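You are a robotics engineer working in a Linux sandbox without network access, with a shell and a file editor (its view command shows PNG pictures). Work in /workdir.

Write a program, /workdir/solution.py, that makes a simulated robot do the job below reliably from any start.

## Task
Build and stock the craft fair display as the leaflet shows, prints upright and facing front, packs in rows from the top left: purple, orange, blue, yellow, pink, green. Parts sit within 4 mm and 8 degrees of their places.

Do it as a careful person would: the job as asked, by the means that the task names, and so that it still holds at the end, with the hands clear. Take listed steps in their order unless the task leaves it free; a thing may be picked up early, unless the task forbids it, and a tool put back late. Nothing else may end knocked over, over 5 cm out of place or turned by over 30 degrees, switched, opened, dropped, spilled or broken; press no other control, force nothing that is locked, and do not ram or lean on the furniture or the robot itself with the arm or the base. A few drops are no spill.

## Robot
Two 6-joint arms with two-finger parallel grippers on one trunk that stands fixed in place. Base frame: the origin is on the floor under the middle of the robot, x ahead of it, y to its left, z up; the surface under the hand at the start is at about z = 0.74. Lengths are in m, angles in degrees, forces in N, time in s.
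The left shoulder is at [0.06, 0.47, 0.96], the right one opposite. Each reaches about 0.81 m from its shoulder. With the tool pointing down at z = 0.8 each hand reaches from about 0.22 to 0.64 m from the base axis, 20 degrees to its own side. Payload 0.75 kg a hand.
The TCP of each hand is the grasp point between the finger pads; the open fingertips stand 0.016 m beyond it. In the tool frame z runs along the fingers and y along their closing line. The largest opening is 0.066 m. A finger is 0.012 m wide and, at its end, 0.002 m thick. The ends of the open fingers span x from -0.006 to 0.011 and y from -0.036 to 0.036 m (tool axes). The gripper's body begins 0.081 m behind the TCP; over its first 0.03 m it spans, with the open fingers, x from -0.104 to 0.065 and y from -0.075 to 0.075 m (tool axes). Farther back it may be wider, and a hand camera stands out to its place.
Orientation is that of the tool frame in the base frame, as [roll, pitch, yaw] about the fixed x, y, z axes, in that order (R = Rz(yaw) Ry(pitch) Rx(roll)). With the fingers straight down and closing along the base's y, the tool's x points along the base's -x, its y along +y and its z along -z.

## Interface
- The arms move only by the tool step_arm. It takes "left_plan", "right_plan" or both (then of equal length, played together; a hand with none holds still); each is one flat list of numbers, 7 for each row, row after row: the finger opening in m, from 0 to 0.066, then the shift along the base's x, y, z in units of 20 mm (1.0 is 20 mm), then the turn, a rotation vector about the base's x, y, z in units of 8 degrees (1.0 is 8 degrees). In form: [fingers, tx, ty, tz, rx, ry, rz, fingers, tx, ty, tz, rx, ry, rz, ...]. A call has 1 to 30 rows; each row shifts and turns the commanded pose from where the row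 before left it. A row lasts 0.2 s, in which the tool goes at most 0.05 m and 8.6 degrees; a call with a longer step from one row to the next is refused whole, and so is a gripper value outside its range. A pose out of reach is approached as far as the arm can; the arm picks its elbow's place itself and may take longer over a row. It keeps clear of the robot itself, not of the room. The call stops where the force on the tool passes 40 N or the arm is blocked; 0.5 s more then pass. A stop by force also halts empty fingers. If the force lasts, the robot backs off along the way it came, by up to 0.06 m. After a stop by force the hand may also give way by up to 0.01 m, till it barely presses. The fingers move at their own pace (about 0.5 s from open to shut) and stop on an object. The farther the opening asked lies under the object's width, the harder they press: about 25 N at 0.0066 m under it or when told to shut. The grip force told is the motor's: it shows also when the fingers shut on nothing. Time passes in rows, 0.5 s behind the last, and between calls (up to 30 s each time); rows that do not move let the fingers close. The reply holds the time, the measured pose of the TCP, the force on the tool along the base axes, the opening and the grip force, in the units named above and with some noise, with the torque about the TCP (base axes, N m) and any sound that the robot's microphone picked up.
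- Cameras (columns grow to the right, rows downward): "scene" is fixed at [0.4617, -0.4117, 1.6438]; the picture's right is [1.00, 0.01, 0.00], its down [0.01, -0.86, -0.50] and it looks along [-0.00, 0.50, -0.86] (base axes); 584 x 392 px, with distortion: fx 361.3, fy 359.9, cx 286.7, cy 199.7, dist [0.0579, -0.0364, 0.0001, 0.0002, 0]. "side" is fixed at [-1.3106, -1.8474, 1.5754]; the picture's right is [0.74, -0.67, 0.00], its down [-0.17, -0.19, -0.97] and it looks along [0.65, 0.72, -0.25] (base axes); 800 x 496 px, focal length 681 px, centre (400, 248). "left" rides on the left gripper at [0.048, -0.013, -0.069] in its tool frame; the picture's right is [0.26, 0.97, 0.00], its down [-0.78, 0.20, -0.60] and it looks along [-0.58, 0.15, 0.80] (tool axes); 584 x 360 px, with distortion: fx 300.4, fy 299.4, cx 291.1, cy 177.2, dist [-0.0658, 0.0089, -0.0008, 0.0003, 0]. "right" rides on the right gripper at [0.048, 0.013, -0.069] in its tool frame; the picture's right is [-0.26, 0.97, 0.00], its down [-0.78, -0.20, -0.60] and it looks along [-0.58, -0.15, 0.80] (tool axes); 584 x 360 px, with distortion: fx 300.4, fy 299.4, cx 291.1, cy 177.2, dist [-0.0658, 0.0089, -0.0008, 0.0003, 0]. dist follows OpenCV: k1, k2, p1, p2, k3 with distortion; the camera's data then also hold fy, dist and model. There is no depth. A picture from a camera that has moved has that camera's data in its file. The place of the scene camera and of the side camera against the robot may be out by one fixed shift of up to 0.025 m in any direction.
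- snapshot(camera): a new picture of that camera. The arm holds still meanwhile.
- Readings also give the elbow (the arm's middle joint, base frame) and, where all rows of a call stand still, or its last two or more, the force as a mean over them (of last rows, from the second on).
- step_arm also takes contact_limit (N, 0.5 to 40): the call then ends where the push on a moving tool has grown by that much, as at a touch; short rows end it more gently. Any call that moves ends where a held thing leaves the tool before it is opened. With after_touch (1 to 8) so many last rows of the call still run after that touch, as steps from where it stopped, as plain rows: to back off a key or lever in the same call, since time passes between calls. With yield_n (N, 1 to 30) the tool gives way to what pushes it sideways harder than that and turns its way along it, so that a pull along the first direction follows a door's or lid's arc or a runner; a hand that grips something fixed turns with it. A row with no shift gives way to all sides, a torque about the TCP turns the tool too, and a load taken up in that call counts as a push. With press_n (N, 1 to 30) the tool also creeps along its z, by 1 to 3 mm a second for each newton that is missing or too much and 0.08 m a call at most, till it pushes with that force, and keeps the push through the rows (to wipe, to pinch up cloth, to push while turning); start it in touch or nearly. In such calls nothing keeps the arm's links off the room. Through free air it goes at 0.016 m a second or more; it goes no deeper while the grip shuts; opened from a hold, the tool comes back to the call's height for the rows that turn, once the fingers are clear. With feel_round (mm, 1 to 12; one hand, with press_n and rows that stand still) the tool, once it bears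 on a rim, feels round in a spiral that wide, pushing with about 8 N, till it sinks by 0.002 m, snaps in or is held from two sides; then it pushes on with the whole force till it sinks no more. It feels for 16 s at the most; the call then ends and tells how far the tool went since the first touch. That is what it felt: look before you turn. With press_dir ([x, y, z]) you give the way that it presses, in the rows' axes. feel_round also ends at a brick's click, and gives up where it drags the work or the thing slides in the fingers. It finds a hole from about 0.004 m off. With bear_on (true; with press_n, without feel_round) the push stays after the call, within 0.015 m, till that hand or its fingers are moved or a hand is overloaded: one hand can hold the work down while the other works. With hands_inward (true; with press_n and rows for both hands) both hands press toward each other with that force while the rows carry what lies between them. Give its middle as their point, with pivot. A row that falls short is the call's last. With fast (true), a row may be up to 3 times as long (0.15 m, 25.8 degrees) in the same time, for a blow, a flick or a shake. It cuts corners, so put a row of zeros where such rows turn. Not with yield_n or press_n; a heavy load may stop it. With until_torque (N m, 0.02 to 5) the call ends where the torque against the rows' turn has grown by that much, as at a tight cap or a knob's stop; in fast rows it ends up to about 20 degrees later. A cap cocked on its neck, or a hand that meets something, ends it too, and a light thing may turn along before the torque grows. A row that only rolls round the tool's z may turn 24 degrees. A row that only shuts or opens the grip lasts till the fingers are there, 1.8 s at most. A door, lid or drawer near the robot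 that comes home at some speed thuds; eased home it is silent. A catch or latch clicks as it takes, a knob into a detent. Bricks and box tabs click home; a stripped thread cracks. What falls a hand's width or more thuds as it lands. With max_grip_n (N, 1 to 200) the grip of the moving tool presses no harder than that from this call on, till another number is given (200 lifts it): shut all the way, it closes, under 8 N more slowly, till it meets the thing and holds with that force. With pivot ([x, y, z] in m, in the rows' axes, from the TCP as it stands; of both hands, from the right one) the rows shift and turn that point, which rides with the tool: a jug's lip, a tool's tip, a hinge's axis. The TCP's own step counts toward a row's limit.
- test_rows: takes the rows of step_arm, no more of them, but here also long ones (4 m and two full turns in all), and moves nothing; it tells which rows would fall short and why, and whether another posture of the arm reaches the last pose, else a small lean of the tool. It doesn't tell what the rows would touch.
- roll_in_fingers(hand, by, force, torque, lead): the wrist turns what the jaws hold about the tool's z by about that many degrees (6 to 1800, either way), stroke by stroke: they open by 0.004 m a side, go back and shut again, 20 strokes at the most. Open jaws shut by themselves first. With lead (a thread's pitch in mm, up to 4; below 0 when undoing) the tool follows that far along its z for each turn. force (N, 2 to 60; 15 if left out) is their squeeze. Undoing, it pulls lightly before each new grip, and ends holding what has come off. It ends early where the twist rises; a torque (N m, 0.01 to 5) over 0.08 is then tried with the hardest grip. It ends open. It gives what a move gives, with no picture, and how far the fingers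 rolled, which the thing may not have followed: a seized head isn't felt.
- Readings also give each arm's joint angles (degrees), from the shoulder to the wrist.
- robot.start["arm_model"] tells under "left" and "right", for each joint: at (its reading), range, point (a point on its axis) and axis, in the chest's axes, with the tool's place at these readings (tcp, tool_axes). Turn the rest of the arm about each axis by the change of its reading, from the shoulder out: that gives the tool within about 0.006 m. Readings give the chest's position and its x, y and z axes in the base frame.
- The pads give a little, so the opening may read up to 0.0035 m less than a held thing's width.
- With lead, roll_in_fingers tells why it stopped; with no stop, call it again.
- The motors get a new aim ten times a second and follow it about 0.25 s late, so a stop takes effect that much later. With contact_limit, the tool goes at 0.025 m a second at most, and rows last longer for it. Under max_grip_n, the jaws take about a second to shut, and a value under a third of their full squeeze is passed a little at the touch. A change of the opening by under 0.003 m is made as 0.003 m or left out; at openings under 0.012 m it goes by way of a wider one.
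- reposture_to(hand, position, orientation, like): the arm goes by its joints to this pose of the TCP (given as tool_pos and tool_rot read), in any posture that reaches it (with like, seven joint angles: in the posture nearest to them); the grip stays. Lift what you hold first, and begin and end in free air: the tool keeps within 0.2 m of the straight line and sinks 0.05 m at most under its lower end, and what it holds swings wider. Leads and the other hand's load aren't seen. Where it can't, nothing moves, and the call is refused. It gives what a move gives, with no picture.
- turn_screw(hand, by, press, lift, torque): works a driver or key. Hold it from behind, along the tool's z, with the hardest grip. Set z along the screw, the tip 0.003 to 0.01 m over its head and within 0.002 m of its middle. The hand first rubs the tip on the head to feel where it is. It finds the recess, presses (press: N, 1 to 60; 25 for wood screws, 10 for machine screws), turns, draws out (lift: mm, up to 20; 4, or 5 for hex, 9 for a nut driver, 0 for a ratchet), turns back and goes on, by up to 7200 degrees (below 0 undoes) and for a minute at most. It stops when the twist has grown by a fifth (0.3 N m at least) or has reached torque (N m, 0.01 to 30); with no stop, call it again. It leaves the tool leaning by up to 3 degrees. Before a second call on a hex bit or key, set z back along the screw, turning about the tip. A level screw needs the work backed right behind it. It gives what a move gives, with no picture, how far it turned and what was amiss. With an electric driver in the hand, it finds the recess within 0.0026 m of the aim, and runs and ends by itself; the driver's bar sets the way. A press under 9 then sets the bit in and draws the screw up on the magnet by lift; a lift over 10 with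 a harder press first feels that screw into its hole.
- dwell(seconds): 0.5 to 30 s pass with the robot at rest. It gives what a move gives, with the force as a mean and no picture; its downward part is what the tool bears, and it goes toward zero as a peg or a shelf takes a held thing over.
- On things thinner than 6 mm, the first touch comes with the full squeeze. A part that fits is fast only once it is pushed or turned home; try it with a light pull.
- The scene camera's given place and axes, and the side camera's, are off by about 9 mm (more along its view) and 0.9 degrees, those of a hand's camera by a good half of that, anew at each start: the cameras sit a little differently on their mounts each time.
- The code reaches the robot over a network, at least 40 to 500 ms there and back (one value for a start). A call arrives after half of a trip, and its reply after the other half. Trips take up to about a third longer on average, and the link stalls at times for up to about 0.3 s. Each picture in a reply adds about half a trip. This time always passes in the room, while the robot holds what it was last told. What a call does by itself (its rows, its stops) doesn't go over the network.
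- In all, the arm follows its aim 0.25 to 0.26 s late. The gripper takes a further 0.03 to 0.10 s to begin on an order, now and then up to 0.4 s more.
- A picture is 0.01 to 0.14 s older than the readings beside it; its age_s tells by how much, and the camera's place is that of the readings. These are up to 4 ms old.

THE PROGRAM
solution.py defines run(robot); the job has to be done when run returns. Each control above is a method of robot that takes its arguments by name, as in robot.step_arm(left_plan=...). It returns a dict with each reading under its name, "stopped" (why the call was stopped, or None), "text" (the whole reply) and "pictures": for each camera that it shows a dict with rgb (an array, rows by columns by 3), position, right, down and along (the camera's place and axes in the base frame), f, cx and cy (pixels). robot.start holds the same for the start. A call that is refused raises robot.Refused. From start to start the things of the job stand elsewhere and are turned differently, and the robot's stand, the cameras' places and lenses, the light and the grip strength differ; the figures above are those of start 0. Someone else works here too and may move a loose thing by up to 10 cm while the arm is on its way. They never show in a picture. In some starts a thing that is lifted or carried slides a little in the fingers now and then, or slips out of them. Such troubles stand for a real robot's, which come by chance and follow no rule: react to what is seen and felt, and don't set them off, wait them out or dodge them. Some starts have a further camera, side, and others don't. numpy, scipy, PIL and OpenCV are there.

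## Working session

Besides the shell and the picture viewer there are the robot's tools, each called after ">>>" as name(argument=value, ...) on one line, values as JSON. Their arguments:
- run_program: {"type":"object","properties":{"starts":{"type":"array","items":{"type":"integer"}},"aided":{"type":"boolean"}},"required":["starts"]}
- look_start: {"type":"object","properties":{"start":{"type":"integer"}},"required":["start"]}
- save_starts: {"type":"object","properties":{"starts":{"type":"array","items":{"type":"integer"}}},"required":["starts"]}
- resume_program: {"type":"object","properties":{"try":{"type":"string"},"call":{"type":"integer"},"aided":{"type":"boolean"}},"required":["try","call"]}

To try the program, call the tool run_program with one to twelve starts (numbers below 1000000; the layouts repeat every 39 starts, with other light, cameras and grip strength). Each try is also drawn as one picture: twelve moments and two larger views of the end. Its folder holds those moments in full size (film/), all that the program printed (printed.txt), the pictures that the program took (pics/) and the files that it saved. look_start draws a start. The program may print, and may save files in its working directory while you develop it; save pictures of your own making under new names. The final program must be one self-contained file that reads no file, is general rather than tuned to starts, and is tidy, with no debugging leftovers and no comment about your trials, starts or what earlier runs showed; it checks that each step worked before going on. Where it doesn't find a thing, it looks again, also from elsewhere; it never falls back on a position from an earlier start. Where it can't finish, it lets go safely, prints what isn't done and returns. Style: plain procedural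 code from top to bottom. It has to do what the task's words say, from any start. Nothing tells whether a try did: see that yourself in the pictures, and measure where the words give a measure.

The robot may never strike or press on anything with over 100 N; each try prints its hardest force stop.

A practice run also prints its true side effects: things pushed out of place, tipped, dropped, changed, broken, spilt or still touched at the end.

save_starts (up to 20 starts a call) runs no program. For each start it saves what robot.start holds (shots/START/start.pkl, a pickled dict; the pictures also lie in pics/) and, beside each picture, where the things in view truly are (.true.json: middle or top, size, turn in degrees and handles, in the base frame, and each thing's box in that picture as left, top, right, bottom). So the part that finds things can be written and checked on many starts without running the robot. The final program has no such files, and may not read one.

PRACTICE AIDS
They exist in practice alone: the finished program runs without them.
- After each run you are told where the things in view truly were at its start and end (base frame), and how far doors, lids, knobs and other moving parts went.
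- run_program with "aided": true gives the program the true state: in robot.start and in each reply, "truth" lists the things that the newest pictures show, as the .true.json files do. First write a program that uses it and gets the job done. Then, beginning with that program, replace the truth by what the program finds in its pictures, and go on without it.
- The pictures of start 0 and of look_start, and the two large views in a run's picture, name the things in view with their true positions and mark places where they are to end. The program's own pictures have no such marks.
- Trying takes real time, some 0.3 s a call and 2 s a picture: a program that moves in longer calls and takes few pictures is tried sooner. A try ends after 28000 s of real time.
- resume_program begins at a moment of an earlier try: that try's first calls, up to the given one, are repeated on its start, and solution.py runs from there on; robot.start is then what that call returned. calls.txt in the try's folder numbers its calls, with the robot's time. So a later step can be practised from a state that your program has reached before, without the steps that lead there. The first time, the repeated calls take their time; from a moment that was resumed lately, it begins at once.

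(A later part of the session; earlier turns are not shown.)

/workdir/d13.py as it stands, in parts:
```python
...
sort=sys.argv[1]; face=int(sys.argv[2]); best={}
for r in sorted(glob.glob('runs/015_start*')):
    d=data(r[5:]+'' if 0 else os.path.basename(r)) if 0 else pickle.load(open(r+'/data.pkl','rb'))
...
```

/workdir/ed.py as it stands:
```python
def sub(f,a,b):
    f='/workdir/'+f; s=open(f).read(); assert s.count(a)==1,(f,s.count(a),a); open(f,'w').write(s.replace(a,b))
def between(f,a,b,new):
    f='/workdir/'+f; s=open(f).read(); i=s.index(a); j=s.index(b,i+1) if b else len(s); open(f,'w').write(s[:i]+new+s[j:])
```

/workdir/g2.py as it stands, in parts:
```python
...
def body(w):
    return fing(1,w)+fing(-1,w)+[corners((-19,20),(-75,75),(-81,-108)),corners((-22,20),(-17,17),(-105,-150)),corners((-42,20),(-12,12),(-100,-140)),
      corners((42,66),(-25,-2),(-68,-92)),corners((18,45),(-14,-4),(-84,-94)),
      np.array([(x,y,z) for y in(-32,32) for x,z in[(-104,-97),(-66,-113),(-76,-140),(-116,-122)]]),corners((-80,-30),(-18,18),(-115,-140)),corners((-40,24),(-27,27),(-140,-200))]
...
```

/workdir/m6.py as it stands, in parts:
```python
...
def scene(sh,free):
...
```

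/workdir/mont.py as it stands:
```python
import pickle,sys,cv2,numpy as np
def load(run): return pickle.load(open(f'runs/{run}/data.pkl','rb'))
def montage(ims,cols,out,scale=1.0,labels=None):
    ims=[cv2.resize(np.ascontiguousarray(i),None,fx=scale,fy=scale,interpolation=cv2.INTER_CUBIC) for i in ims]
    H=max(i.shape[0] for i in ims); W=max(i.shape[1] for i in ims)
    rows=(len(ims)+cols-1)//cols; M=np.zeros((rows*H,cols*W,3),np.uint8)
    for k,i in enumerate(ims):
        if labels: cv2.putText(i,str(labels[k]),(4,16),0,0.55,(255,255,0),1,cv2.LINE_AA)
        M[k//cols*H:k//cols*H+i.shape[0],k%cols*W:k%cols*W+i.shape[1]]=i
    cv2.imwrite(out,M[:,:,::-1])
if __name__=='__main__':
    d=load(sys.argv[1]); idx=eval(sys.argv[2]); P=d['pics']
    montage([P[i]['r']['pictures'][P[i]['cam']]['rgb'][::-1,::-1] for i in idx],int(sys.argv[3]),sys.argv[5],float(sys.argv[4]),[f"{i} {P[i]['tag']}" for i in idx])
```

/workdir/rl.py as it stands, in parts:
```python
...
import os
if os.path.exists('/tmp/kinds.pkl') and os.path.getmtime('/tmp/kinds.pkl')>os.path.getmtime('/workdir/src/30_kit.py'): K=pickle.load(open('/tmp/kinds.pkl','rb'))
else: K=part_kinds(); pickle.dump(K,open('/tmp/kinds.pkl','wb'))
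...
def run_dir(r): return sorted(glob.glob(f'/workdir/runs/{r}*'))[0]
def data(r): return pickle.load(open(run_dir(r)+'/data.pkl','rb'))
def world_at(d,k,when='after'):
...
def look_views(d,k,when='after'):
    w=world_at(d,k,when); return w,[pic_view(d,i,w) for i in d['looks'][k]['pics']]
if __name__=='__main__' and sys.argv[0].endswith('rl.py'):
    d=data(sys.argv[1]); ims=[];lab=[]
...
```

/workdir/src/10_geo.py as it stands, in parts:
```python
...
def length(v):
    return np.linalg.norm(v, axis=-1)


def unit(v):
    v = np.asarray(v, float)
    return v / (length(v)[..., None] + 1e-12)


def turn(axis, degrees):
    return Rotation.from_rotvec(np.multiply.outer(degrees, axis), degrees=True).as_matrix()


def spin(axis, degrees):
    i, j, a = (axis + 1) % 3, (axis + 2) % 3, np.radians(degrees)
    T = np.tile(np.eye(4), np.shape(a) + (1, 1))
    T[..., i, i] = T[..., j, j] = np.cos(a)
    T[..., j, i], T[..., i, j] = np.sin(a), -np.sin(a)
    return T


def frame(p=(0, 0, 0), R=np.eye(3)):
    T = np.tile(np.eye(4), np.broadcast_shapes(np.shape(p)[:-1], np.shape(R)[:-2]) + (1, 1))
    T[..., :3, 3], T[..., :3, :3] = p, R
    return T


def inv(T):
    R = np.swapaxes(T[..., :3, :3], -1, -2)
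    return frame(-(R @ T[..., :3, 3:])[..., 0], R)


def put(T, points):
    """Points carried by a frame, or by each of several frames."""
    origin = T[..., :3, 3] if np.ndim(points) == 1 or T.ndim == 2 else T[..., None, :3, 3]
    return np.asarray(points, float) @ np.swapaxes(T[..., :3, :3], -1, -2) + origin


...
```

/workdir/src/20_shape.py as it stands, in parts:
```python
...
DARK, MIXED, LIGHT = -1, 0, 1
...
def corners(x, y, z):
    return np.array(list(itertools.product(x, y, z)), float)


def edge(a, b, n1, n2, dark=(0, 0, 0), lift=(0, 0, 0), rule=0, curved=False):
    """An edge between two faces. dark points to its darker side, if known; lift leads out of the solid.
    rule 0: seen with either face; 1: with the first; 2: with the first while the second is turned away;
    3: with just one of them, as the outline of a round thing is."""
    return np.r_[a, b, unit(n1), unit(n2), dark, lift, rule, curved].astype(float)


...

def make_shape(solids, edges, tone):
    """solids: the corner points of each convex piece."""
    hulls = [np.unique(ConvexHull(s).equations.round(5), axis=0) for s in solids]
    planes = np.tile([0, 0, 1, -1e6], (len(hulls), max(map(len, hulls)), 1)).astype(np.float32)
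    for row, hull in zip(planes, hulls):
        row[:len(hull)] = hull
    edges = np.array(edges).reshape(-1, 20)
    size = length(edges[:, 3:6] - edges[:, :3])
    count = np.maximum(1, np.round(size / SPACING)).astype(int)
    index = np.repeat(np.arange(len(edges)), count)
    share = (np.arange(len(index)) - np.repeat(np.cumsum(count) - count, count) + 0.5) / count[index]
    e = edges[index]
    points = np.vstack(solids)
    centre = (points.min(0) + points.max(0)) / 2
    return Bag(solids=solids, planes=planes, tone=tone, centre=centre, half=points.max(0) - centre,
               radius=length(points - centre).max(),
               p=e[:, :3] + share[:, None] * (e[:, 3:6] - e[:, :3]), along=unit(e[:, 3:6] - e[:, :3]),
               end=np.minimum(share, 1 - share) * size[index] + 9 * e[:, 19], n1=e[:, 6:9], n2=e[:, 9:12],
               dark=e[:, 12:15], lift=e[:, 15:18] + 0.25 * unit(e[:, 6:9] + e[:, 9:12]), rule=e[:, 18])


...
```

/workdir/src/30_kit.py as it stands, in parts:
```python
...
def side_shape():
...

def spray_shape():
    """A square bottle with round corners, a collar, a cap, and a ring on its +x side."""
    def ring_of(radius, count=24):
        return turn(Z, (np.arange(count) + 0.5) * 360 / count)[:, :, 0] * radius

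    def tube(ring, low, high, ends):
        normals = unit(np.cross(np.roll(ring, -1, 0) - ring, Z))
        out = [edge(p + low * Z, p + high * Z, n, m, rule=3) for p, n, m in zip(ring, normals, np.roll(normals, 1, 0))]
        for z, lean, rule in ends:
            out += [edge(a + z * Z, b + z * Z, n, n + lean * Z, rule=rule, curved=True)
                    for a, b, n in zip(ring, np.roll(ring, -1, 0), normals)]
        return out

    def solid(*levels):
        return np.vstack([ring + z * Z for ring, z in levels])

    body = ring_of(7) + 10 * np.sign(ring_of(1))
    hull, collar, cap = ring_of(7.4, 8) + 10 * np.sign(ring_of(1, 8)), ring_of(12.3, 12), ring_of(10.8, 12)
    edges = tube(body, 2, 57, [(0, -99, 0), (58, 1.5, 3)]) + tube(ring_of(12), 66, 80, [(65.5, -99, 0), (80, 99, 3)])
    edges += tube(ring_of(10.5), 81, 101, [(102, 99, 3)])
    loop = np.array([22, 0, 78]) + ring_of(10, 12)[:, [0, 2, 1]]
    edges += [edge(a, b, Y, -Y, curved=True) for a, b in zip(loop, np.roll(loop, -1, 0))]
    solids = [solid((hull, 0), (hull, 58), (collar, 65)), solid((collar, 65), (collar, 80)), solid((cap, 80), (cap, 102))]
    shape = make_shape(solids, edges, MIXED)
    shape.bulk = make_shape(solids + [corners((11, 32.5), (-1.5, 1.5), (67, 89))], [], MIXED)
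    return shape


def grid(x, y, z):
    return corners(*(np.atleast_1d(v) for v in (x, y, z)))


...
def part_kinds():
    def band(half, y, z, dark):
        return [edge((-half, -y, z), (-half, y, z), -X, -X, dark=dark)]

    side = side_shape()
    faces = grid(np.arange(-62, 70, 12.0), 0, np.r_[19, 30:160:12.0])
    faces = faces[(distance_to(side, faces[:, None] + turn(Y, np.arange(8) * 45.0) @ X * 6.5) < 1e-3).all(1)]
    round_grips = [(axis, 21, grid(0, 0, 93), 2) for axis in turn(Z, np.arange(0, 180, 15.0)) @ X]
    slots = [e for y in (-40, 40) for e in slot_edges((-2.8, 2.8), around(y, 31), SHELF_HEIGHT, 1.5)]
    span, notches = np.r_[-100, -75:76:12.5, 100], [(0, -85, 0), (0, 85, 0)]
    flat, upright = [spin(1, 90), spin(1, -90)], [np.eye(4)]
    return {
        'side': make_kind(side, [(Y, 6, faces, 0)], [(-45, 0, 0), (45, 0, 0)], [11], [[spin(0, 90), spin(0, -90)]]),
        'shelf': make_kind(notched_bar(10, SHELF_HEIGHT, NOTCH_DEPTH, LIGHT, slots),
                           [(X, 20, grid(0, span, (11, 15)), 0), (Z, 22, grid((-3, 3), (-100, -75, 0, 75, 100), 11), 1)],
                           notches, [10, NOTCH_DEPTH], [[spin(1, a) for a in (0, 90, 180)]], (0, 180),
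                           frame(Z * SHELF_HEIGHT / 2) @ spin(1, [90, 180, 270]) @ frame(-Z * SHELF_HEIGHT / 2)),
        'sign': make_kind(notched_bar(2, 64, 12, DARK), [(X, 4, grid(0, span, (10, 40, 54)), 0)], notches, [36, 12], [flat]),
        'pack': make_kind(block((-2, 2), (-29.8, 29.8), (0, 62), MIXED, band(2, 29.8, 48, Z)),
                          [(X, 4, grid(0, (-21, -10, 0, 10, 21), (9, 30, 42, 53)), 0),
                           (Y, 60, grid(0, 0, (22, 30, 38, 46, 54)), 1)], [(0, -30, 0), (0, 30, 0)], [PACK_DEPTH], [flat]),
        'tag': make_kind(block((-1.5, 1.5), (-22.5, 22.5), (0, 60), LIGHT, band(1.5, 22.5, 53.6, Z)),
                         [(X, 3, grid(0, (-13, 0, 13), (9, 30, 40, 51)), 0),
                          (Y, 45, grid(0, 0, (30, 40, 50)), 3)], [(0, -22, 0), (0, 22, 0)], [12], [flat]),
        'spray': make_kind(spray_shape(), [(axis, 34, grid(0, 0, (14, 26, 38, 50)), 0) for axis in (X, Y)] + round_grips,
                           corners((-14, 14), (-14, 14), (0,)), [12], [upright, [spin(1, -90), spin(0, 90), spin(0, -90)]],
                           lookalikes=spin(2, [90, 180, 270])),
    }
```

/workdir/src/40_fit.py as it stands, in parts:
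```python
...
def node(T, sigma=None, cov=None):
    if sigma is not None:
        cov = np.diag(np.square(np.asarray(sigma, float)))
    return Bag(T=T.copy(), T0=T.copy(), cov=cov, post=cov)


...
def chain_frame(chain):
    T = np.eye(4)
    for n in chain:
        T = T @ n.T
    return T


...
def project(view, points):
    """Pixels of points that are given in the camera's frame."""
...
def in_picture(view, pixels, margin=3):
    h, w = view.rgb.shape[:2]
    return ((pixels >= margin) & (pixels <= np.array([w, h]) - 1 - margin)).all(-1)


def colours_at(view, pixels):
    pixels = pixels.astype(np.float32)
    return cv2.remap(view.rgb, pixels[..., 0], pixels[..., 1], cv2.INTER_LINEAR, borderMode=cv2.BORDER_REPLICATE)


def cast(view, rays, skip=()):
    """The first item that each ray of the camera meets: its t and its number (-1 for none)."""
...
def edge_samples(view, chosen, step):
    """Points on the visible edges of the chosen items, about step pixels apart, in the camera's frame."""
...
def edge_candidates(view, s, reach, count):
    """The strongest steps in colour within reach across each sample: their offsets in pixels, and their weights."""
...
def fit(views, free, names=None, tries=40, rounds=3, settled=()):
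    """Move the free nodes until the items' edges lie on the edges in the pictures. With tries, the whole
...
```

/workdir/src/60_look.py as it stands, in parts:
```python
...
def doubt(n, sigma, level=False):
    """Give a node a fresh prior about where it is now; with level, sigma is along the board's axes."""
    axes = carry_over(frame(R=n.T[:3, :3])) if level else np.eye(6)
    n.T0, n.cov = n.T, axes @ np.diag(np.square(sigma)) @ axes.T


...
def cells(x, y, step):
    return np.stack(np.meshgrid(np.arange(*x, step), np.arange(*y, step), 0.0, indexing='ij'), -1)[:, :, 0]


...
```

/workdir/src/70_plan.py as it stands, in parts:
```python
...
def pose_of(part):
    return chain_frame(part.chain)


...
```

View /workdir/v/m.png

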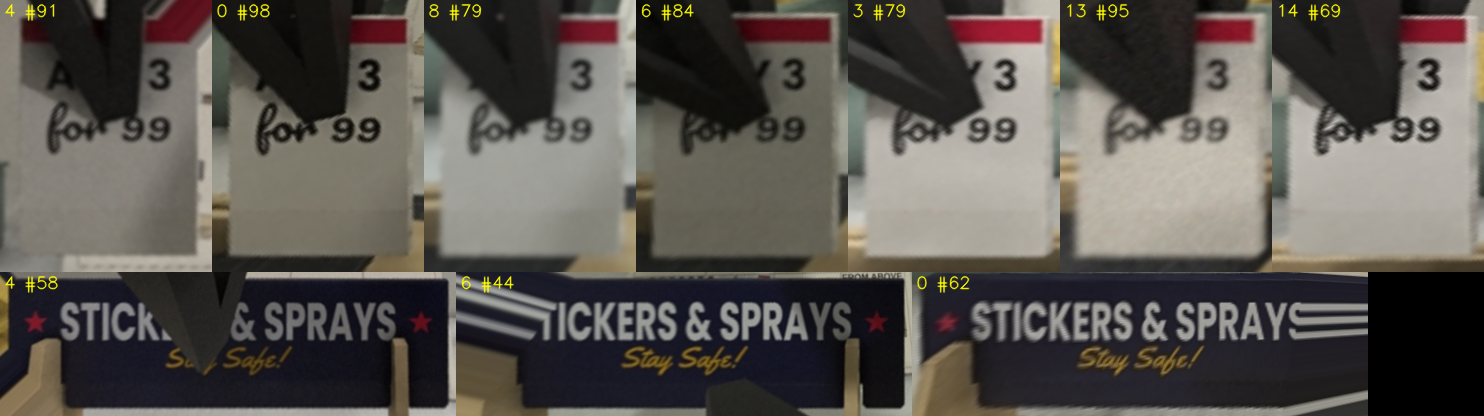

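```bash
cd /workdir; export OMP_NUM_THREADS=1; python - <<'E'
import json,glob,collections
c=collections.defaultdict(set)
for f in glob.glob('shots/*/pics/*scene.true.json'):
    j=json.load(open(f)); L=j if isinstance(j,list) else j.get('things',j)
    for t in L: c[t['name']].add(json.dumps({k:(round(v/5)*5 if isinstance(v,(int,float)) else v) for k,v in t.items() if k in('turn','turn_deg','tilt')}))
print(L[0])
for k,v in c.items(): print(k,len(v),list(v)[:4])
E
for s in 13 10 8; do echo == $s; grep -v ' play ' runs/015_start$s/log.txt | awk '/DO_JOB tester/{f=1} /DO_JOB price/{f=0} f' | grep -v 'GET_CLEAR\|REFUTED\|look#.*known.* [lr] \[[^]]*\]$' | cut -c1-200 | head -48; done
```

```text
{'name': 'stepped side', 'centre': [0.561, -0.149, 0.831], 'size': [0.006, 0.141, 0.161], 'yaw': -90.0, 'tilt': 0, 'foot_top_z': [0.751, 0.912], 'box': [297, 214, 348, 265]}
stepped side 1 ['{"tilt": 0}']
slotted shelf 4 ['{"tilt": 90}', '{"tilt": 0}', '{"tilt": 15}', '{"tilt": 20}']
navy sign 1 ['{"tilt": 0}']
pink sticker pack 1 ['{"tilt": 0}']
green sticker pack 1 ['{"tilt": 0}']
blue sticker pack 1 ['{"tilt": 0}']
yellow sticker pack 1 ['{"tilt": 0}']
purple sticker pack 1 ['{"tilt": 0}']
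orange sticker pack 1 ['{"tilt": 0}']
price tag 1 ['{"tilt": 0}']
purple tester spray 2 ['{"tilt": 90}', '{"tilt": 0}']
display board 1 ['{"tilt": 0}']
display base 1 ['{"tilt": 0}']
== 13
 590.2 DO_JOB tester spray real 1252
 590.2 PICK_UP spray right cost 3.3 w34 p[ 0  0 50] a[-0.71  0.   -0.71] c[-0.71  0.    0.71] real 1253
 590.2   SHORT right 0.8
 596.2        spray loose 0.76/101 at [ 124.4 -131.3   -1.2    1.3   -1.2   57.5] moved [  -2.    -1.9   -1.6   -1.9   -2.1 -179.8] sd [0.6 0.3 0.4 0.2 0.5 1. ]
 596.2 SETBACK in pick_up the spray needs another grip
 596.2 SETBACK in do_job the spray needs another grip
 596.2 TAKE_STOCK
 617.2   stock 5s []
 617.2         spray loose [ 124.1 -133.6    1.3] [-0.6 -0.1 57.2]
 617.2 DO_JOB tester spray real 1297
 617.2 PICK_UP spray right cost 18.5 w34 p[ 0  0 50] a[ 0.71  0.   -0.71] c[0.71 0.   0.71] real 1298
 623.5        spray loose 0.69/100 at [ 124.2 -130.7   -0.8    1.9   -1.4   57.2] moved [ 2.5  1.5 -2.1  1.1 -1.5 -0.1] sd [0.6 0.3 0.5 0.2 0.5 0.9]
 633.7 HAND_OVER w34 p[ 0  0 38] a[0. 0. 1.] c[ 0. -1.  0.] at [-129.  -51.  183.  107.   52.  -35.] real 1317
 640.5        spray held 0.43/198 at [-133.8  -48.8  191.3  106.6   55.6  -32.8] moved [-2.7 -0.1 -1.  -0.8  1.7 -1. ] sd [0.1 0.1 0.1 0.4 0.1 0.4] slip [-0.2 -0.4 -1.2 -1.1 -1.6  0.1]
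 640.5 SETBACK in hand_over the spray is not seen in the hand
 640.5 SETBACK in do_job the spray is not seen in the hand
 640.5 DO_JOB tester spray real 1331
 640.5 HAND_OVER w34 p[ 0  0 38] a[0. 0. 1.] c[ 0. -1.  0.] at [-117.  -61.  263.  115.   56.  -29.] real 1331
 646.1        spray held 0.44/205 at [-120.3  -61.9  260.9  113.7   57.5  -29.3] moved [-1.2 -0.8  1.7 -0.6  0.3 -1. ] sd [0.2 0.1 0.2 0.4 0.1 0.4] slip [ 0.9  0.1 -2.8 -2.2 -1.7  0.3]
 646.1 SETBACK in hand_over the spray is not seen in the hand
 646.1 SETBACK in do_job the spray is not seen in the hand
 646.1 DO_JOB tester spray real 1342
 646.1 PUT_BACK  real 1342
 646.1 PUT_IN right w34 p[ 1  0 47] a[ 0.73  0.04 -0.68] c[0.69 0.   0.73] real 1343
 656.4        spray held 0.67/137 at [ 127.8 -128.4   26.7    3.6   -1.5   56.5] moved [ 0.7  2.5 -2.   1.4 -0.1 -0.6] sd [0.1 0.1 0.1 0.4 0.1 0.4] slip [-0.2 -0.7 -1.3 -1.7 -1.6  1.8]
 665.1        spray held 0.68/120 at [ 123.7 -127.6   -0.     2.8   -2.    58.7] moved [ 1.3  1.3  0.1  0.4 -0.7  1.3] sd [0.1 0.1 0.1 0.5 0.2 0.5] slip [-0.  -1.1 -1.1 -0.3 -1.1  1.4]
 672.1        spray loose 0.75/111 at [ 125.8 -126.5   -1.1    2.    -1.7   60. ] moved [ 1.9 -1.2 -1.2 -0.5  0.6  1.3] sd [0.6 0.2 0.5 0.2 0.5 0.9]
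 672.1 SETBACK in put_in the spray does not sit right
 672.1 SETBACK in put_back the spray does not sit right
 672.1 SETBACK in do_job the spray does not sit right
 672.1 TAKE_STOCK
 696.7   stock 6s []
 696.7         spray loose [ 125.8 -126.5   -1.1] [-2.4  0.8 60. ]
 696.7 DO_JOB tester spray real 1426
 696.7 PICK_UP spray right cost 18.5 w34 p[ 0  0 50] a[ 0.71  0.   -0.71] c[0.71 0.   0.71] real 1426
 703.1        spray loose 0.73/118 at [ 126.  -126.1   -0.8    2.3   -2.    59.7] moved [ 0.5  0.   0.3  0.1 -0.4 -0.2] sd [0.6 0.2 0.4 0.2 0.5 0.9]
 712.4 HAND_OVER w34 p[ 0  0 38] a[0. 0. 1.] c[ 0. -1.  0.] at [-78. -97. 256.  98.  44.  59.] real 1446
 718.7        spray held 0.54/210 at [-87.1 -99.5 250.6  93.2  49.   60.6] moved [-3.2 -0.3  0.4 -0.7  2.6 -1.6] sd [0.1 0.1 0.1 0.4 0.1 0.4] slip [-1.7 -0.4 -1.2 -1.7 -2.3  0.6]
 718.7 SETBACK in hand_over the spray is not seen in the hand
 718.7 SETBACK in do_job the spray is not seen in the hand
 718.7 DO_JOB tester spray real 1460
 718.7 HAND_OVER w34 p[ 0  0 38] a[0. 0. 1.] c[ 0. -1.  0.] at [-89. -88. 246. 101.  54.  51.] real 1460
 723.4        spray held 0.59/240 at [-90.2 -87.9 243.  -58.6 104.9 -68.1] moved [ -0.4  -0.7   0.    0.3   0.  179.2] sd [0.1 0.1 0.1 0.2 0.1 0.2] slip [-1.7 -0.4 -1.2 -2.3 -2.3  1.1]
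 723.4 SETBACK in hand_over the spray is not seen in the hand
 723.4 SETBACK in do_job the spray is not seen in the hand
 723.4 DO_JOB tester spray real 1469
 723.4 PUT_IN right w34 p[-2  0 50] a[-0.73 -0.04 -0.68] c[-0.68 -0.02  0.74] real 1469
 731.0        spray held 0.61/180 at [ -41.6 -150.2   56.1    0.     1.7  -89.7] moved [-0.9 -1.4  0.3 -0.9  0.5  0. ] sd [0.1 0.1 0.1 0.2 0.1 0.2] slip [-1.4 -0.7 -1.3 -1.5 -2.   1.7]
== 10
 531.8 DO_JOB tester spray real 1175
 531.8 PICK_UP spray right cost 3.6 w34 p[ 0  0 50] a[-0.26  0.   -0.97] c[ 0.97  0.   -0.26] real 1175
 540.2        spray loose 0.81/116 at [-164.4  -21.5   -0.5    1.3    0.4 -133. ] moved [-1.2  0.7 -1.3  0.8  0.3  2.3] sd [0.8 0.3 0.6 0.2 0.7 0.4]
 549.1 PUT_IN right w34 p[ 1  0 50] a[-0.25  0.   -0.97] c[ 0.97  0.   -0.25] real 1200
 549.1   SHORT left 24.4
 556.0        spray held 0.58/273 at [ -56.4 -143.    67.1   -0.2   -0.4  -88.7] moved [ 0.3 -0.8  2.  -0.3  0.   1. ] sd [0.1 0.  0.1 0.1 0.2 0.1] slip [-1.6  0.1 -1.8 -0.5 -0.6 -1. ]
 570.2        spray held 0.67/229 at [ -42.5 -140.6   11.7    1.3    0.1  -90.7] moved [-1.1 -0.2  0.6  0.2  0.5 -0.9] sd [0.1 0.  0.1 0.1 0.2 0.2] slip [-1.9 -0.1 -1.7  0.  -1.1 -0.3]
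 573.5        spray held 0.58/274 at [ -42.4 -141.7   34.6    1.1    0.   -91.5] moved [-0.2 -0.3  0.3 -0.  -0.2 -0.5] sd [0.1 0.  0.1 0.1 0.2 0.2] slip [-1.8 -0.1 -1.7  0.1 -0.9  0.2]
 581.1        spray held 0.64/197 at [ -41.  -139.5    4.7    0.8   -0.2  -92.8] moved [-0.3  0.2  0.6  0.4  0.1 -3. ] sd [0.2 0.1 0.2 0.1 0.4 0.1] slip [-1.5 -0.3 -2.   1.3 -0.9  2.8]
 588.0        spray placed 0.67/180 at [ -40.8 -139.3    4.     1.5    1.   -91.5] moved [-0.1  0.1 -0.7 -0.3  1.3  1.2] sd [0.6 0.3 0.2 0.2 0.5 0.3]
 588.0 SETBACK in put_in the spray does not sit right
 588.0 SETBACK in do_job the spray does not sit right
 588.0 TAKE_STOCK
 607.6   stock 6s []
== 8
 633.7 DO_JOB tester spray real 1304
 633.7 PICK_UP spray right cost 3.8 w34 p[ 0  0 50] a[ 0.  0. -1.] c[1. 0. 0.] real 1305
 640.9        spray loose 0.65/110 at [-174.6 -408.2    0.     2.4   -0.4 -164. ] moved [-2.6  0.9  0.6  0.4  1.7 -0.9] sd [0.3 0.4 0.8 0.3 0.3 1.2]
 649.2 PUT_IN right w34 p[ 0  0 49] a[-0.  0. -1.] c[ 1.  0. -0.] real 1323
 653.1        spray held 0.72/241 at [ -58.5 -142.2   68.     0.3    0.1   90.1] moved [  -0.5   -0.5   -0.9   -0.3   -0.4 -180. ] sd [0.1 0.1 0.1 0.1 0.1 0.5] slip [-0.7 -0.2  0.3 -0.2 -0.2  0. ]
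 653.1 SETBACK in put_in the spray is held another way round
 653.1 SETBACK in do_job the spray is held another way round
 653.1 DO_JOB tester spray real 1334
 653.1 PUT_IN right w34 p[-1  0 50] a[-0. -0. -1.] c[-1. -0.  0.] real 1334
 661.8        spray held 0.73/233 at [ -56.  -140.4   59.9    0.8    1.2  -89.1] moved [-1.4 -0.4 -0.2  0.1  1.2  0.9] sd [0.1 0.1 0.1 0.1 0.1 0.5] slip [-0.3 -0.2  0.5 -0.5  1.  -0.8]
 671.9        spray held 0.74/180 at [ -42.6 -143.4    3.1   -0.9   -0.6  -90.2] moved [ 1.6 -0.5 -0.1 -0.2 -0.9 -0.1] sd [0.1 0.1 0.1 0.1 0.3 0.6] slip [-0.7 -0.2  0.4 -0.3 -0.1 -0.7]
 679.1        spray placed 0.74/141 at [ -43.3 -143.4    3.2   -1.2   -0.5  -89.8] moved [ 0.  -0.6  0.1 -0.3 -0.1  0.4] sd [0.5 0.3 0.3 0.2 0.3 0.5]
```

```bash
cd /workdir; export OMP_NUM_THREADS=1; cat > d14.py <<'E'
# upright crops of the spray from logged looks, with and without overlay
exec(open('rl.py').read())
import random; random.seed(int(sys.argv[1])); out=[]
for r in sorted(glob.glob('runs/015_start*')):
    d=pickle.load(open(r+'/data.pkl','rb'))
    for k,L in enumerate(d['looks']):
        if not L['parts'] or L['parts'][0]!='spray': continue
        w,vs=look_views(d,k); p=next(p for p in w.parts if p.name=='spray')
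        for v in vs:
            T=inv(chain_frame(v.chain))@pose_of(p); eye=inv(T)[:3,3]-50*Z
            if abs(unit(eye)[2])>0.62: continue
            n=unit(eye); rt=unit(np.cross(Z,n)); up=np.cross(n,rt)
            g=cells((-62,62),(-38,38),0.3); G=50*Z-g[...,:1]*up+g[...,1:2]*rt
            P=put(T,G); px=project(v,P); 
            ax=put(T,np.arange(0,100,5.)[:,None]*Z); t,wh=cast(v,ax,['spray']); vis=((t>0.97)&in_picture(v,project(v,ax))).mean()
            if vis<0.7: continue
            im=np.clip(colours_at(v,px),0,255).astype(np.uint8); im2=im.copy()
            s=edge_samples(v,[i for i,it in enumerate(v.items) if it.name=='spray'],3)
            wh,we=edge_candidates(v,s,3,2); ok=(we*np.exp(-.5*(wh/.5)**2)).sum(1)>.1
            q=put(inv(T),s.p); e=inv(T)[:3,3]; q=e+(q-e)*(((50*Z-e)@n)/((q-e)@n))[:,None]-50*Z
            for a,b,o in zip((q@rt+38)/.3,(62-q@up)/.3,ok): cv2.circle(im2,(int(a*16),int(b*16)),16,(0,255,0) if o else (255,0,0),-1,cv2.LINE_AA,4)
            out.append((np.degrees(np.arctan2(n[1],n[0])),length(eye),im,im2,f'{r[14:]} #{k} az{np.degrees(np.arctan2(n[1],n[0])):.0f} d{length(eye):.0f}'))
out.sort(key=lambda o:o[1]); print(len(out),[int(o[0]) for o in out]); sel=[]
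for o in out:
    if all(abs((o[0]-s[0]+180)%360-180)>14 for s in sel): sel.append(o)
sel=sorted(sel[:14],key=lambda o:o[0])
montage([o[2] for o in sel[:7]]+[o[3] for o in sel[:7]]+[o[2] for o in sel[7:]],7,'/workdir/v/m.png',1,[o[4] for o in sel[:7]]+['']*len(sel[:7])+[o[4] for o in sel[7:]])
E
python d14.py 0
```

```text
24 [32, 30, 30, 29, -136, -93, 29, -94, -138, -151, -133, -134, -131, -135, -134, -133, -147, -147, -143, -143, 5, -143, -143, -144]
```

View /workdir/v/m.png

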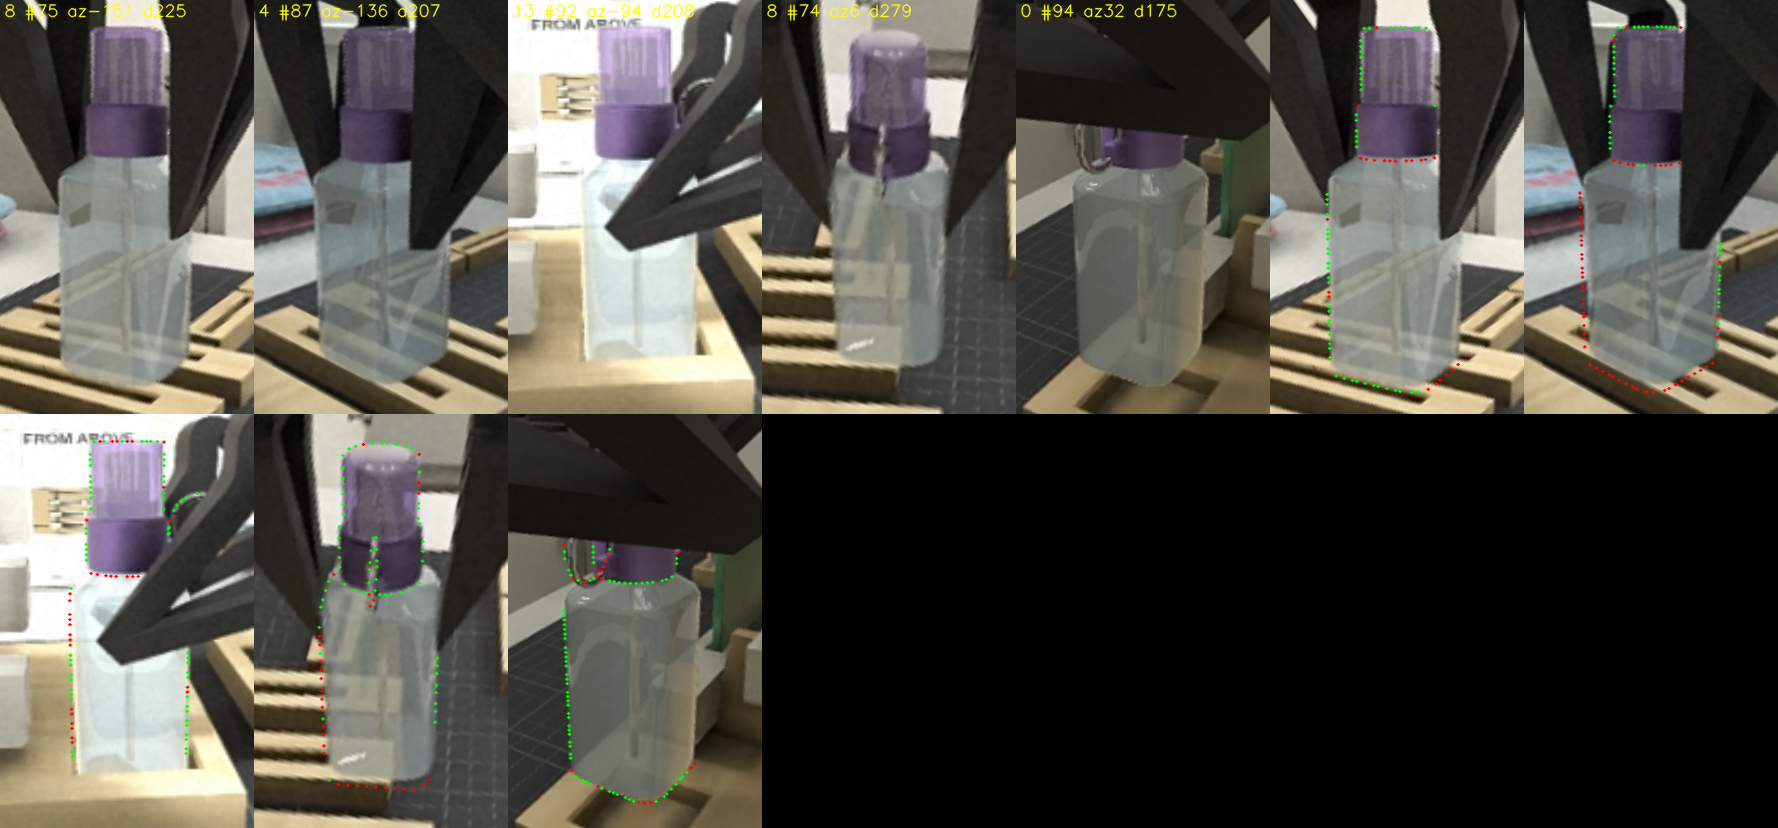

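```bash
cd /workdir; export OMP_NUM_THREADS=1; cat > d15.py <<'E'
# the ring's plane, rectified
exec(open('rl.py').read())
out=[]
for r in sorted(glob.glob('runs/015_start*')+glob.glob('runs/014_start*')):
    d=pickle.load(open(r+'/data.pkl','rb'))
    for k,L in enumerate(d['looks']):
        if not L['parts'] or L['parts'][0]!='spray': continue
        w,vs=look_views(d,k); p=next(p for p in w.parts if p.name=='spray')
        for v in vs:
            T=inv(chain_frame(v.chain))@pose_of(p); eye=inv(T)[:3,3]-np.array([20,0,78]); c=abs(unit(eye)[1])
            g=cells((-105,-55),(-15,40),0.2); G=np.stack([g[...,1],0*g[...,0],-g[...,0]],-1); px=project(v,put(T,G))
            ax=put(T,np.array([22,0,78])+turn(Y,np.arange(12)*30.)@X*10); t,wh=cast(v,ax); vis=((t>0.97)&in_picture(v,project(v,ax))).mean()
            im=np.clip(colours_at(v,px),0,255).astype(np.uint8)
            for a in np.arange(0,360,15): cv2.circle(im,(int((22+10*np.cos(np.radians(a))+15)*5),int((105-78-10*np.sin(np.radians(a)))*5)),1,(255,0,0),-1)
            out.append((vis**2*c/length(eye),im,f'{r[5:8]} {r[14:]} #{k} c{c:.1f} d{length(eye):.0f}'))
out.sort(key=lambda o:-o[0]); montage([o[1] for o in out[:18]],6,'/workdir/v/m.png',1,[o[2] for o in out[:18]])
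E
python d15.py
```

```text
(no output)
```

View /workdir/v/m.png

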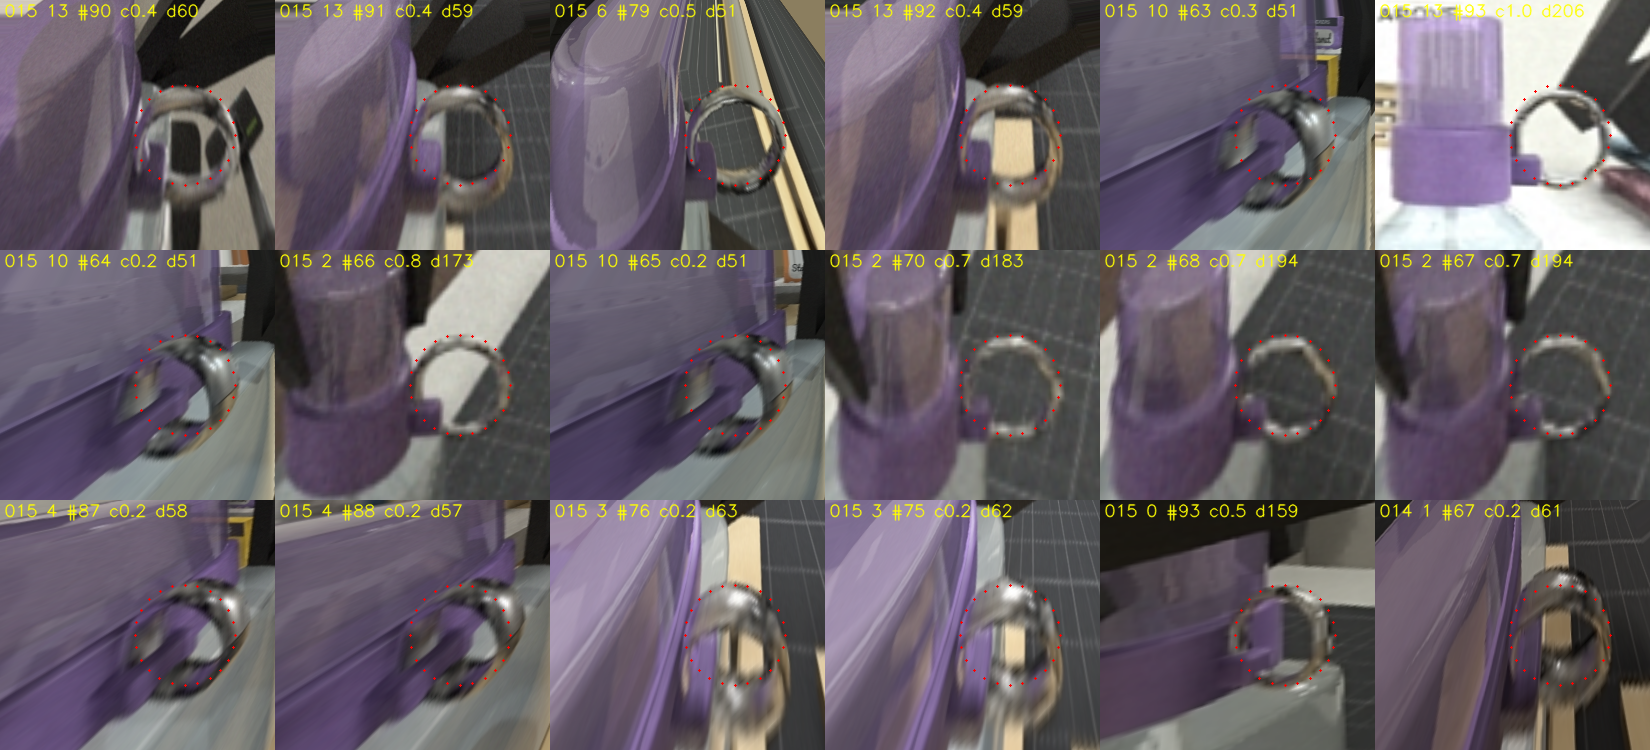

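```bash
cd /workdir; export OMP_NUM_THREADS=1; cat > sp_fit.py <<'E'
exec(open('rl.py').read())
def outline_edges(rings):
    rings = np.array(rings)
    a, b, c, d = rings[:-1], np.roll(rings[:-1], -1, 1), np.roll(rings[1:], -1, 1), rings[1:]
    faces = np.cross(c - a, d - b)
    rows = [np.concatenate(row, -1).reshape(-1, 4, 3) for row in [(a, d, faces, np.roll(faces, 1, 1)), (a[1:], b[1:], faces[1:], faces[:-1])]]
    return [edge(*row, rule=3, curved=True) for row in np.vstack(rows)]
def circle(radius, count=24): return turn(Z, (np.arange(count) + 0.5) * 360 / count)[:, :, 0] * radius
P0=dict(w=17,r=7,bi=1.5,bz=1.5,zs=57,si=3,sz=61,rc=12,c0=65,c1=80,rp=10.5,p1=102,pb=1.2,cx=22,cz=77.5,R=9,wire=1)
def mk(p):
    p=Bag(**p); body=lambda i: circle(p.r-i)+(p.w-p.r)*np.sign(circle(1))
    bottle=[circle(1),body(p.bi),body(0)+p.bz*Z,body(0)+p.zs*Z,body(p.si)+p.sz*Z]
    collar=[circle(1)+p.c0*Z,circle(p.rc)+p.c0*Z,circle(p.rc)+p.c1*Z,circle(p.rp)+p.c1*Z]
    cap=[circle(p.rp)+(p.c1+1)*Z,circle(p.rp)+(p.p1-p.pb)*Z,circle(p.rp-p.pb)+p.p1*Z,circle(1)+p.p1*Z]
    ring=put(frame((p.cx,0,p.cz))@spin(1,-np.arange(0,361,22.5)),circle(p.wire,8)+p.R*X)
    edges=[e for rings in (bottle,collar,cap,ring) for e in outline_edges(rings)]
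    rim=circle(p.rc)
    edges+=[edge(a+z*Z,b+z*Z,a+b,a+b,dark,curved=True,rule=1) for a,b in zip(rim,np.roll(rim,-1,0)) for z,dark in [(p.c0,Z)]]
    hull=lambda i: circle(p.r-i,8)+(p.w-p.r)*np.sign(circle(1,8))
    solids=[np.vstack([hull(p.bi),hull(0)+p.bz*Z,hull(0)+p.zs*Z,hull(p.si)+p.sz*Z]),np.vstack([circle(p.rc,12)+z*Z for z in (p.c0,p.c1)]),np.vstack([circle(p.rp,12)+z*Z for z in (p.c1,p.p1-p.pb)])]
    s=make_shape(solids,edges,MIXED); s.faint0=True; return s
D=[]
for r in sorted(glob.glob('runs/015_start*')):
    d=pickle.load(open(r+'/data.pkl','rb')); n=0
    for k,L in enumerate(d['looks']):
        if not L['parts'] or L['parts'][0]!='spray' or n>=5: continue
        w,vs=look_views(d,k); p=next(p for p in w.parts if p.name=='spray'); n+=1
        for v in vs:   # keep only what can hide the spray
            v.items=[it for it in v.items if it.name in('spray','finger','base','arm','mat','table') or length(put(chain_frame(it.chain),it.shape.centre)-pose_of(p)[:3,3])<200]
        D.append(Bag(vs=vs,p=p,T=p.node.T.copy(),tag=f'{r[14:]}#{k}'))
print(len(D))
def score(p,keep=False,tries=0):
    s=mk(p); tot=0;cnt=0
    for e in D:
        for v in e.vs:
            for it in v.items:
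                if it.name=='spray': it.shape=s
        e.p.node.T=e.T; doubt(e.p.node,[2,2,2,2,2,2]); m=fit(e.vs,[e.p.node],{'spray'},tries,3 if keep else 2)
        if m is None: continue
        if keep: e.T=e.p.node.T; e.share=m.found.mean()
        tot+=m.score; cnt+=len(m.J)
    return tot-0.9*cnt if not keep else (tot,cnt,np.mean([e.share for e in D]))
if __name__=='__main__':
    p=dict(P0); print(score(p,True,60),flush=True)
    for step in (0.8,0.5,0.3,0.2):
        best=score(p)
        for k in p:
            st=step*(0.4 if k in('wire','w','rc','rp') else 2 if k in ('zs','sz','si') else 1)
            for sg in (1,-1):
                ok=False
                while True:
                    q=dict(p); q[k]=round(p[k]+sg*st,2)
                    if q[k]<=0.1: break
                    sc=score(q)
                    if sc>best+3: best,p,ok=sc,q,True
                    else: break
                if ok: break
        print(step,round(best),p,score(p,True,40),flush=True)
    print([(e.tag,round(e.share,2)) for e in D])
E
timeout 570 python sp_fit.py
```

```text
44
(np.float64(12900.129368044249), 11276, np.float64(0.6854304087672576))
0.8 4250 {'w': 16.68, 'r': 7, 'bi': 1.5, 'bz': 0.7, 'zs': 58.6, 'si': 1.4, 'sz': 61, 'rc': 12, 'c0': 65.8, 'c1': 79.2, 'rp': 10.5, 'p1': 102, 'pb': 1.2, 'cx': 22, 'cz': 76.7, 'R': 9, 'wire': 1} (np.float64(14523.726996374433), 11177, np.float64(0.7385228356984698))
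0.5 5011 {'w': 16.68, 'r': 7.5, 'bi': 1.0, 'bz': 1.2, 'zs': 59.6, 'si': 3.4, 'sz': 61, 'rc': 12, 'c0': 65.8, 'c1': 79.2, 'rp': 10.5, 'p1': 102, 'pb': 1.2, 'cx': 22, 'cz': 77.2, 'R': 9, 'wire': 1} (np.float64(15213.421286391713), 11328, np.float64(0.7510123316111222))
0.3 5186 {'w': 16.68, 'r': 7.5, 'bi': 1.9, 'bz': 1.5, 'zs': 59.6, 'si': 3.4, 'sz': 61, 'rc': 12, 'c0': 65.8, 'c1': 79.5, 'rp': 10.62, 'p1': 102, 'pb': 1.2, 'cx': 22, 'cz': 77.2, 'R': 9, 'wire': 1.12} (np.float64(15358.071276168092), 11294, np.float64(0.7577785494081848))
0.2 5267 {'w': 16.68, 'r': 7.5, 'bi': 1.9, 'bz': 1.3, 'zs': 59.6, 'si': 3.0, 'sz': 61, 'rc': 12, 'c0': 66.0, 'c1': 79.5, 'rp': 10.62, 'p1': 102, 'pb': 1.2, 'cx': 22, 'cz': 77.0, 'R': 9, 'wire': 1.04} (np.float64(15383.36235482203), 11274, np.float64(0.7594263563886479))
[('0#91', np.float64(0.88)), ('0#92', np.float64(0.84)), ('0#93', np.float64(0.75)), ('0#94', np.float64(0.78)), ('0#95', np.float64(0.79)), ('10#62', np.float64(0.83)), ('10#63', np.float64(0.75)), ('10#64', np.float64(0.73)), ('10#65', np.float64(0.72)), ('10#66', np.float64(0.74)), ('13#66', np.float64(0.8)), ('13#74', np.float64(0.75)), ('13#75', np.float64(0.6)), ('13#76', np.float64(0.63)), ('13#77', np.float64(0.68)), ('14#62', np.float64(0.68)), ('14#63', np.float64(0.76)), ('14#64', np.float64(0.76)), ('14#65', np.float64(0.76)), ('14#66', np.float64(0.8)), ('2#65', np.float64(0.8)), ('2#66', np.float64(0.77)), ('2#67', np.float64(0.78)), ('2#68', np.float64(0.82)), ('2#69', np.float64(0.83)), ('3#65', np.float64(0.77)), ('3#74', np.float64(0.68)), ('3#75', np.float64(0.72)), ('3#76', np.float64(0.75)), ('3#77', np.float64(0.8)), ('4#86', np.float64(0.76)), ('4#87', np.float64(0.79)), ('4#88', np.float64(0.71)), ('4#89', np.float64(0.74)), ('6#78', np.float64(0.83)),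 ('6#79', np.float64(0.77)), ('6#80', np.float64(0.8)), ('6#81', np.float64(0.77)), ('6#82', np.float64(0.78)), ('8#73', np.float64(0.51)), ('8#74', np.float64(0.84)), ('8#75', np.float64(0.76)), ('8#76', np.float64(0.84)), ('8#77', np.float64(0.75))]
```

```bash
cd /workdir; export OMP_NUM_THREADS=1; cat > e1.py <<'E'
exec(open('ed.py').read())
between('src/30_kit.py','def spray_shape','def grid(','''def spray_shape():
    """A square bottle with round corners, a collar, a cap, and a ring on its +x side."""
    def square(inset, z, count=24):
        return circle(7.5 - inset, z, count) + 9.3 * np.sign(circle(1, 0, count))

    rings = [[circle(1), square(1.8, 0), square(0, 1.4), square(0, 59.5), square(3, 61)],
             [circle(1, 66), circle(12, 66), circle(12, 79.5), circle(10.6, 79.5)],
             [circle(10.6, 80.5), circle(10.6, 100.8), circle(9.4, 102), circle(1, 102)],
             put(frame((22, 0, 77)) @ spin(1, -np.arange(0, 361, 22.5)), circle(1.05, 0, 8) + 9 * X)]
    edges = [e for row in rings for e in round_edges(row)]
    edges += [edge(a, b, a + b - 132 * Z, a + b - 132 * Z, Z, rule=1, curved=True)
              for a, b in zip(circle(12, 66), np.roll(circle(12, 66), 1, 0))]
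    solids = [np.vstack(row) for row in [(square(0, 0.5, 8), square(0, 59.5, 8), circle(9, 65, 8)),
                                         (circle(12, 66, 12), circle(12, 79.5, 12)), (circle(10.6, 79.5, 12), circle(10.6, 101.5, 12))]]
    shape = make_shape(solids, edges, MIXED)
    shape.bulk = make_shape(solids + [corners((11, 32.2), (-1.5, 1.5), (66.5, 87.5))], [], MIXED)
    return shape


''')
sub('src/20_shape.py','def make_shape(','''def circle(radius, z=0, count=24):
    return turn(Z, (np.arange(count) + 0.5) * 360 / count)[:, :, 0] * radius + z * Z


def round_edges(rings):
    """The outline of a round thing that is given as a row of rings of points."""
    rings = np.array(rings)
    a, b, c, d = rings[:-1], np.roll(rings[:-1], -1, 1), np.roll(rings[1:], -1, 1), rings[1:]
    faces = np.cross(c - a, d - b)
    rows = [(a, d, faces, np.roll(faces, 1, 1)), (a[1:], b[1:], faces[1:], faces[:-1])]
    return [edge(*e, rule=3, curved=True) for row in rows for e in np.concatenate(row, -1).reshape(-1, 4, 3)]


def print_edges(x, outline):
    """The outline of a light patch on a front face at x, counter-clockwise in y and z."""
    points = np.c_[np.full(len(outline), x), outline[:, :2]]
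    return [edge(a, b, -X, -X, np.cross(unit(b - a), X), curved=True) for a, b in zip(points, np.roll(points, -1, 0))]


def make_shape(''')
sub('src/30_kit.py',"""    side = side_shape()
""","""    side = side_shape()
    panel = print_edges(-2, circle(7, 0, 16) + np.sign(circle(1, 0, 16)) * [16.2, 5.5, 0] + 30.25 * Y)
    discs = [e for y in (-18.9, -6.3, 6.3, 18.9) for e in print_edges(-2, circle(4.8, 0, 12) + [y, 9.5, 0])]
""")
sub('src/30_kit.py',"band(2, 29.8, 48, Z))","band(2, 29.8, 48, Z) + panel + discs)")
E
python e1.py; cat ed.py; sed -n 1,60p dev.py | cut -c1-160 | head -40; grep -n "faint" src/*.py
```

```text
def sub(f,a,b):
    f='/workdir/'+f; s=open(f).read(); assert s.count(a)==1,(f,s.count(a),a); open(f,'w').write(s.replace(a,b))
def between(f,a,b,new):
    f='/workdir/'+f; s=open(f).read(); i=s.index(a); j=s.index(b,i+1) if b else len(s); open(f,'w').write(s[:i]+new+s[j:])
import pickle,json,time,glob,sys
import numpy as np
np.set_printoptions(precision=2,suppress=True,linewidth=200)
def src(*names):
    return ''.join(open(f).read() for n in names for f in sorted(glob.glob(f'/workdir/src/{n}*.py')))
from mont import montage,load
def draw(view,scale=2,names=None,crop=None,flip=True):
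    im=cv2.resize(np.clip(view.rgb,0,255).astype(np.uint8),None,fx=scale,fy=scale,interpolation=cv2.INTER_CUBIC)
    ch=[k for k,it in enumerate(view.items) if len(it.shape.p) and (names is None or it.name in names)]
    s=edge_samples(view,ch,3)
    if len(s.p):
        wh,we=edge_candidates(view,s,3,2); ok=(we*np.exp(-.5*(wh/.5)**2)).sum(1)>.1
        for p,o in zip(s.pixel,ok):
            x,y=((p+.5)*scale-.5); cv2.circle(im,(int(x*16),int(y*16)),14,(0,255,0) if o else (255,0,0),-1,cv2.LINE_AA,4)
    if flip: im=im[::-1,::-1]
    if crop: im=im[int(crop[1]*scale):int(crop[3]*scale),int(crop[0]*scale):int(crop[2]*scale)]
    return np.ascontiguousarray(im)
def camT(p): 
    U,_,V=np.linalg.svd(np.c_[p['right'],p['down'],p['along']]); return frame(np.array(p['position'])*1000,U@V)
def rectify(view,origin,u,v,w,h,res):
    a,b=np.meshgrid(np.arange(w*res)/res,np.arange(h*res)/res)
    P=np.array(origin)+a[...,None]*np.array(u)+b[...,None]*np.array(v)
    pc=put(inv(chain_frame(view.chain)),P); px=project(view,pc).astype(np.float32)
    im=cv2.remap(view.rgb,px[...,0],px[...,1],cv2.INTER_CUBIC); im[pc[...,2]<10]=0
    return np.clip(im,0,255).astype(np.uint8)
def ticks(im,u0,du,v0,dv,res,stepmm=10):
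    im=np.ascontiguousarray(im);H,W=im.shape[:2]
    for k in range(-1000,1000,stepmm):
        x=(k-u0)/du*res
        if 0<=x<W: 
            cv2.putText(im,str(k),(int(x)+2,12),0,.38,(255,255,0),1)
            for j in range(-1000,1000,stepmm):
                y=(j-v0)/dv*res
                if 0<=y<H: cv2.drawMarker(im,(int(round(x)),int(round(y))),(0,255,255),cv2.MARKER_CROSS,5,1)
        y=(k-v0)/dv*res
        if 0<=y<H: cv2.putText(im,str(k),(2,int(y)-2),0,.38,(255,255,0),1)
    return im
src/40_fit.py:105:               faint=((rows[:, 13] > 0) | (tones[1] + tones[2] == 2 * DARK))[keep],
src/40_fit.py:173:        parts.append((J, where, weight, stray, np.array([view.items[k].name for k in s.item]), s.faint,
src/40_fit.py:177:    fields = ('J', 'where', 'weight', 'stray', 'name', 'faint', 'view', 'pixel', 'normal', 'sample')
src/40_fit.py:192:        trust = np.where(m.faint, 0.5, 1) / max(EDGE_NOISE, 2 * width) ** 2
src/60_look.py:55:    rows = np.isin(m.name, list(names)) & ~m.faint if m else np.zeros(0, bool)
src/60_look.py:61:    return (m.found - np.where(m.faint, 0.35, 0.5))[m.name == part.name].sum() if m else -np.inf
```

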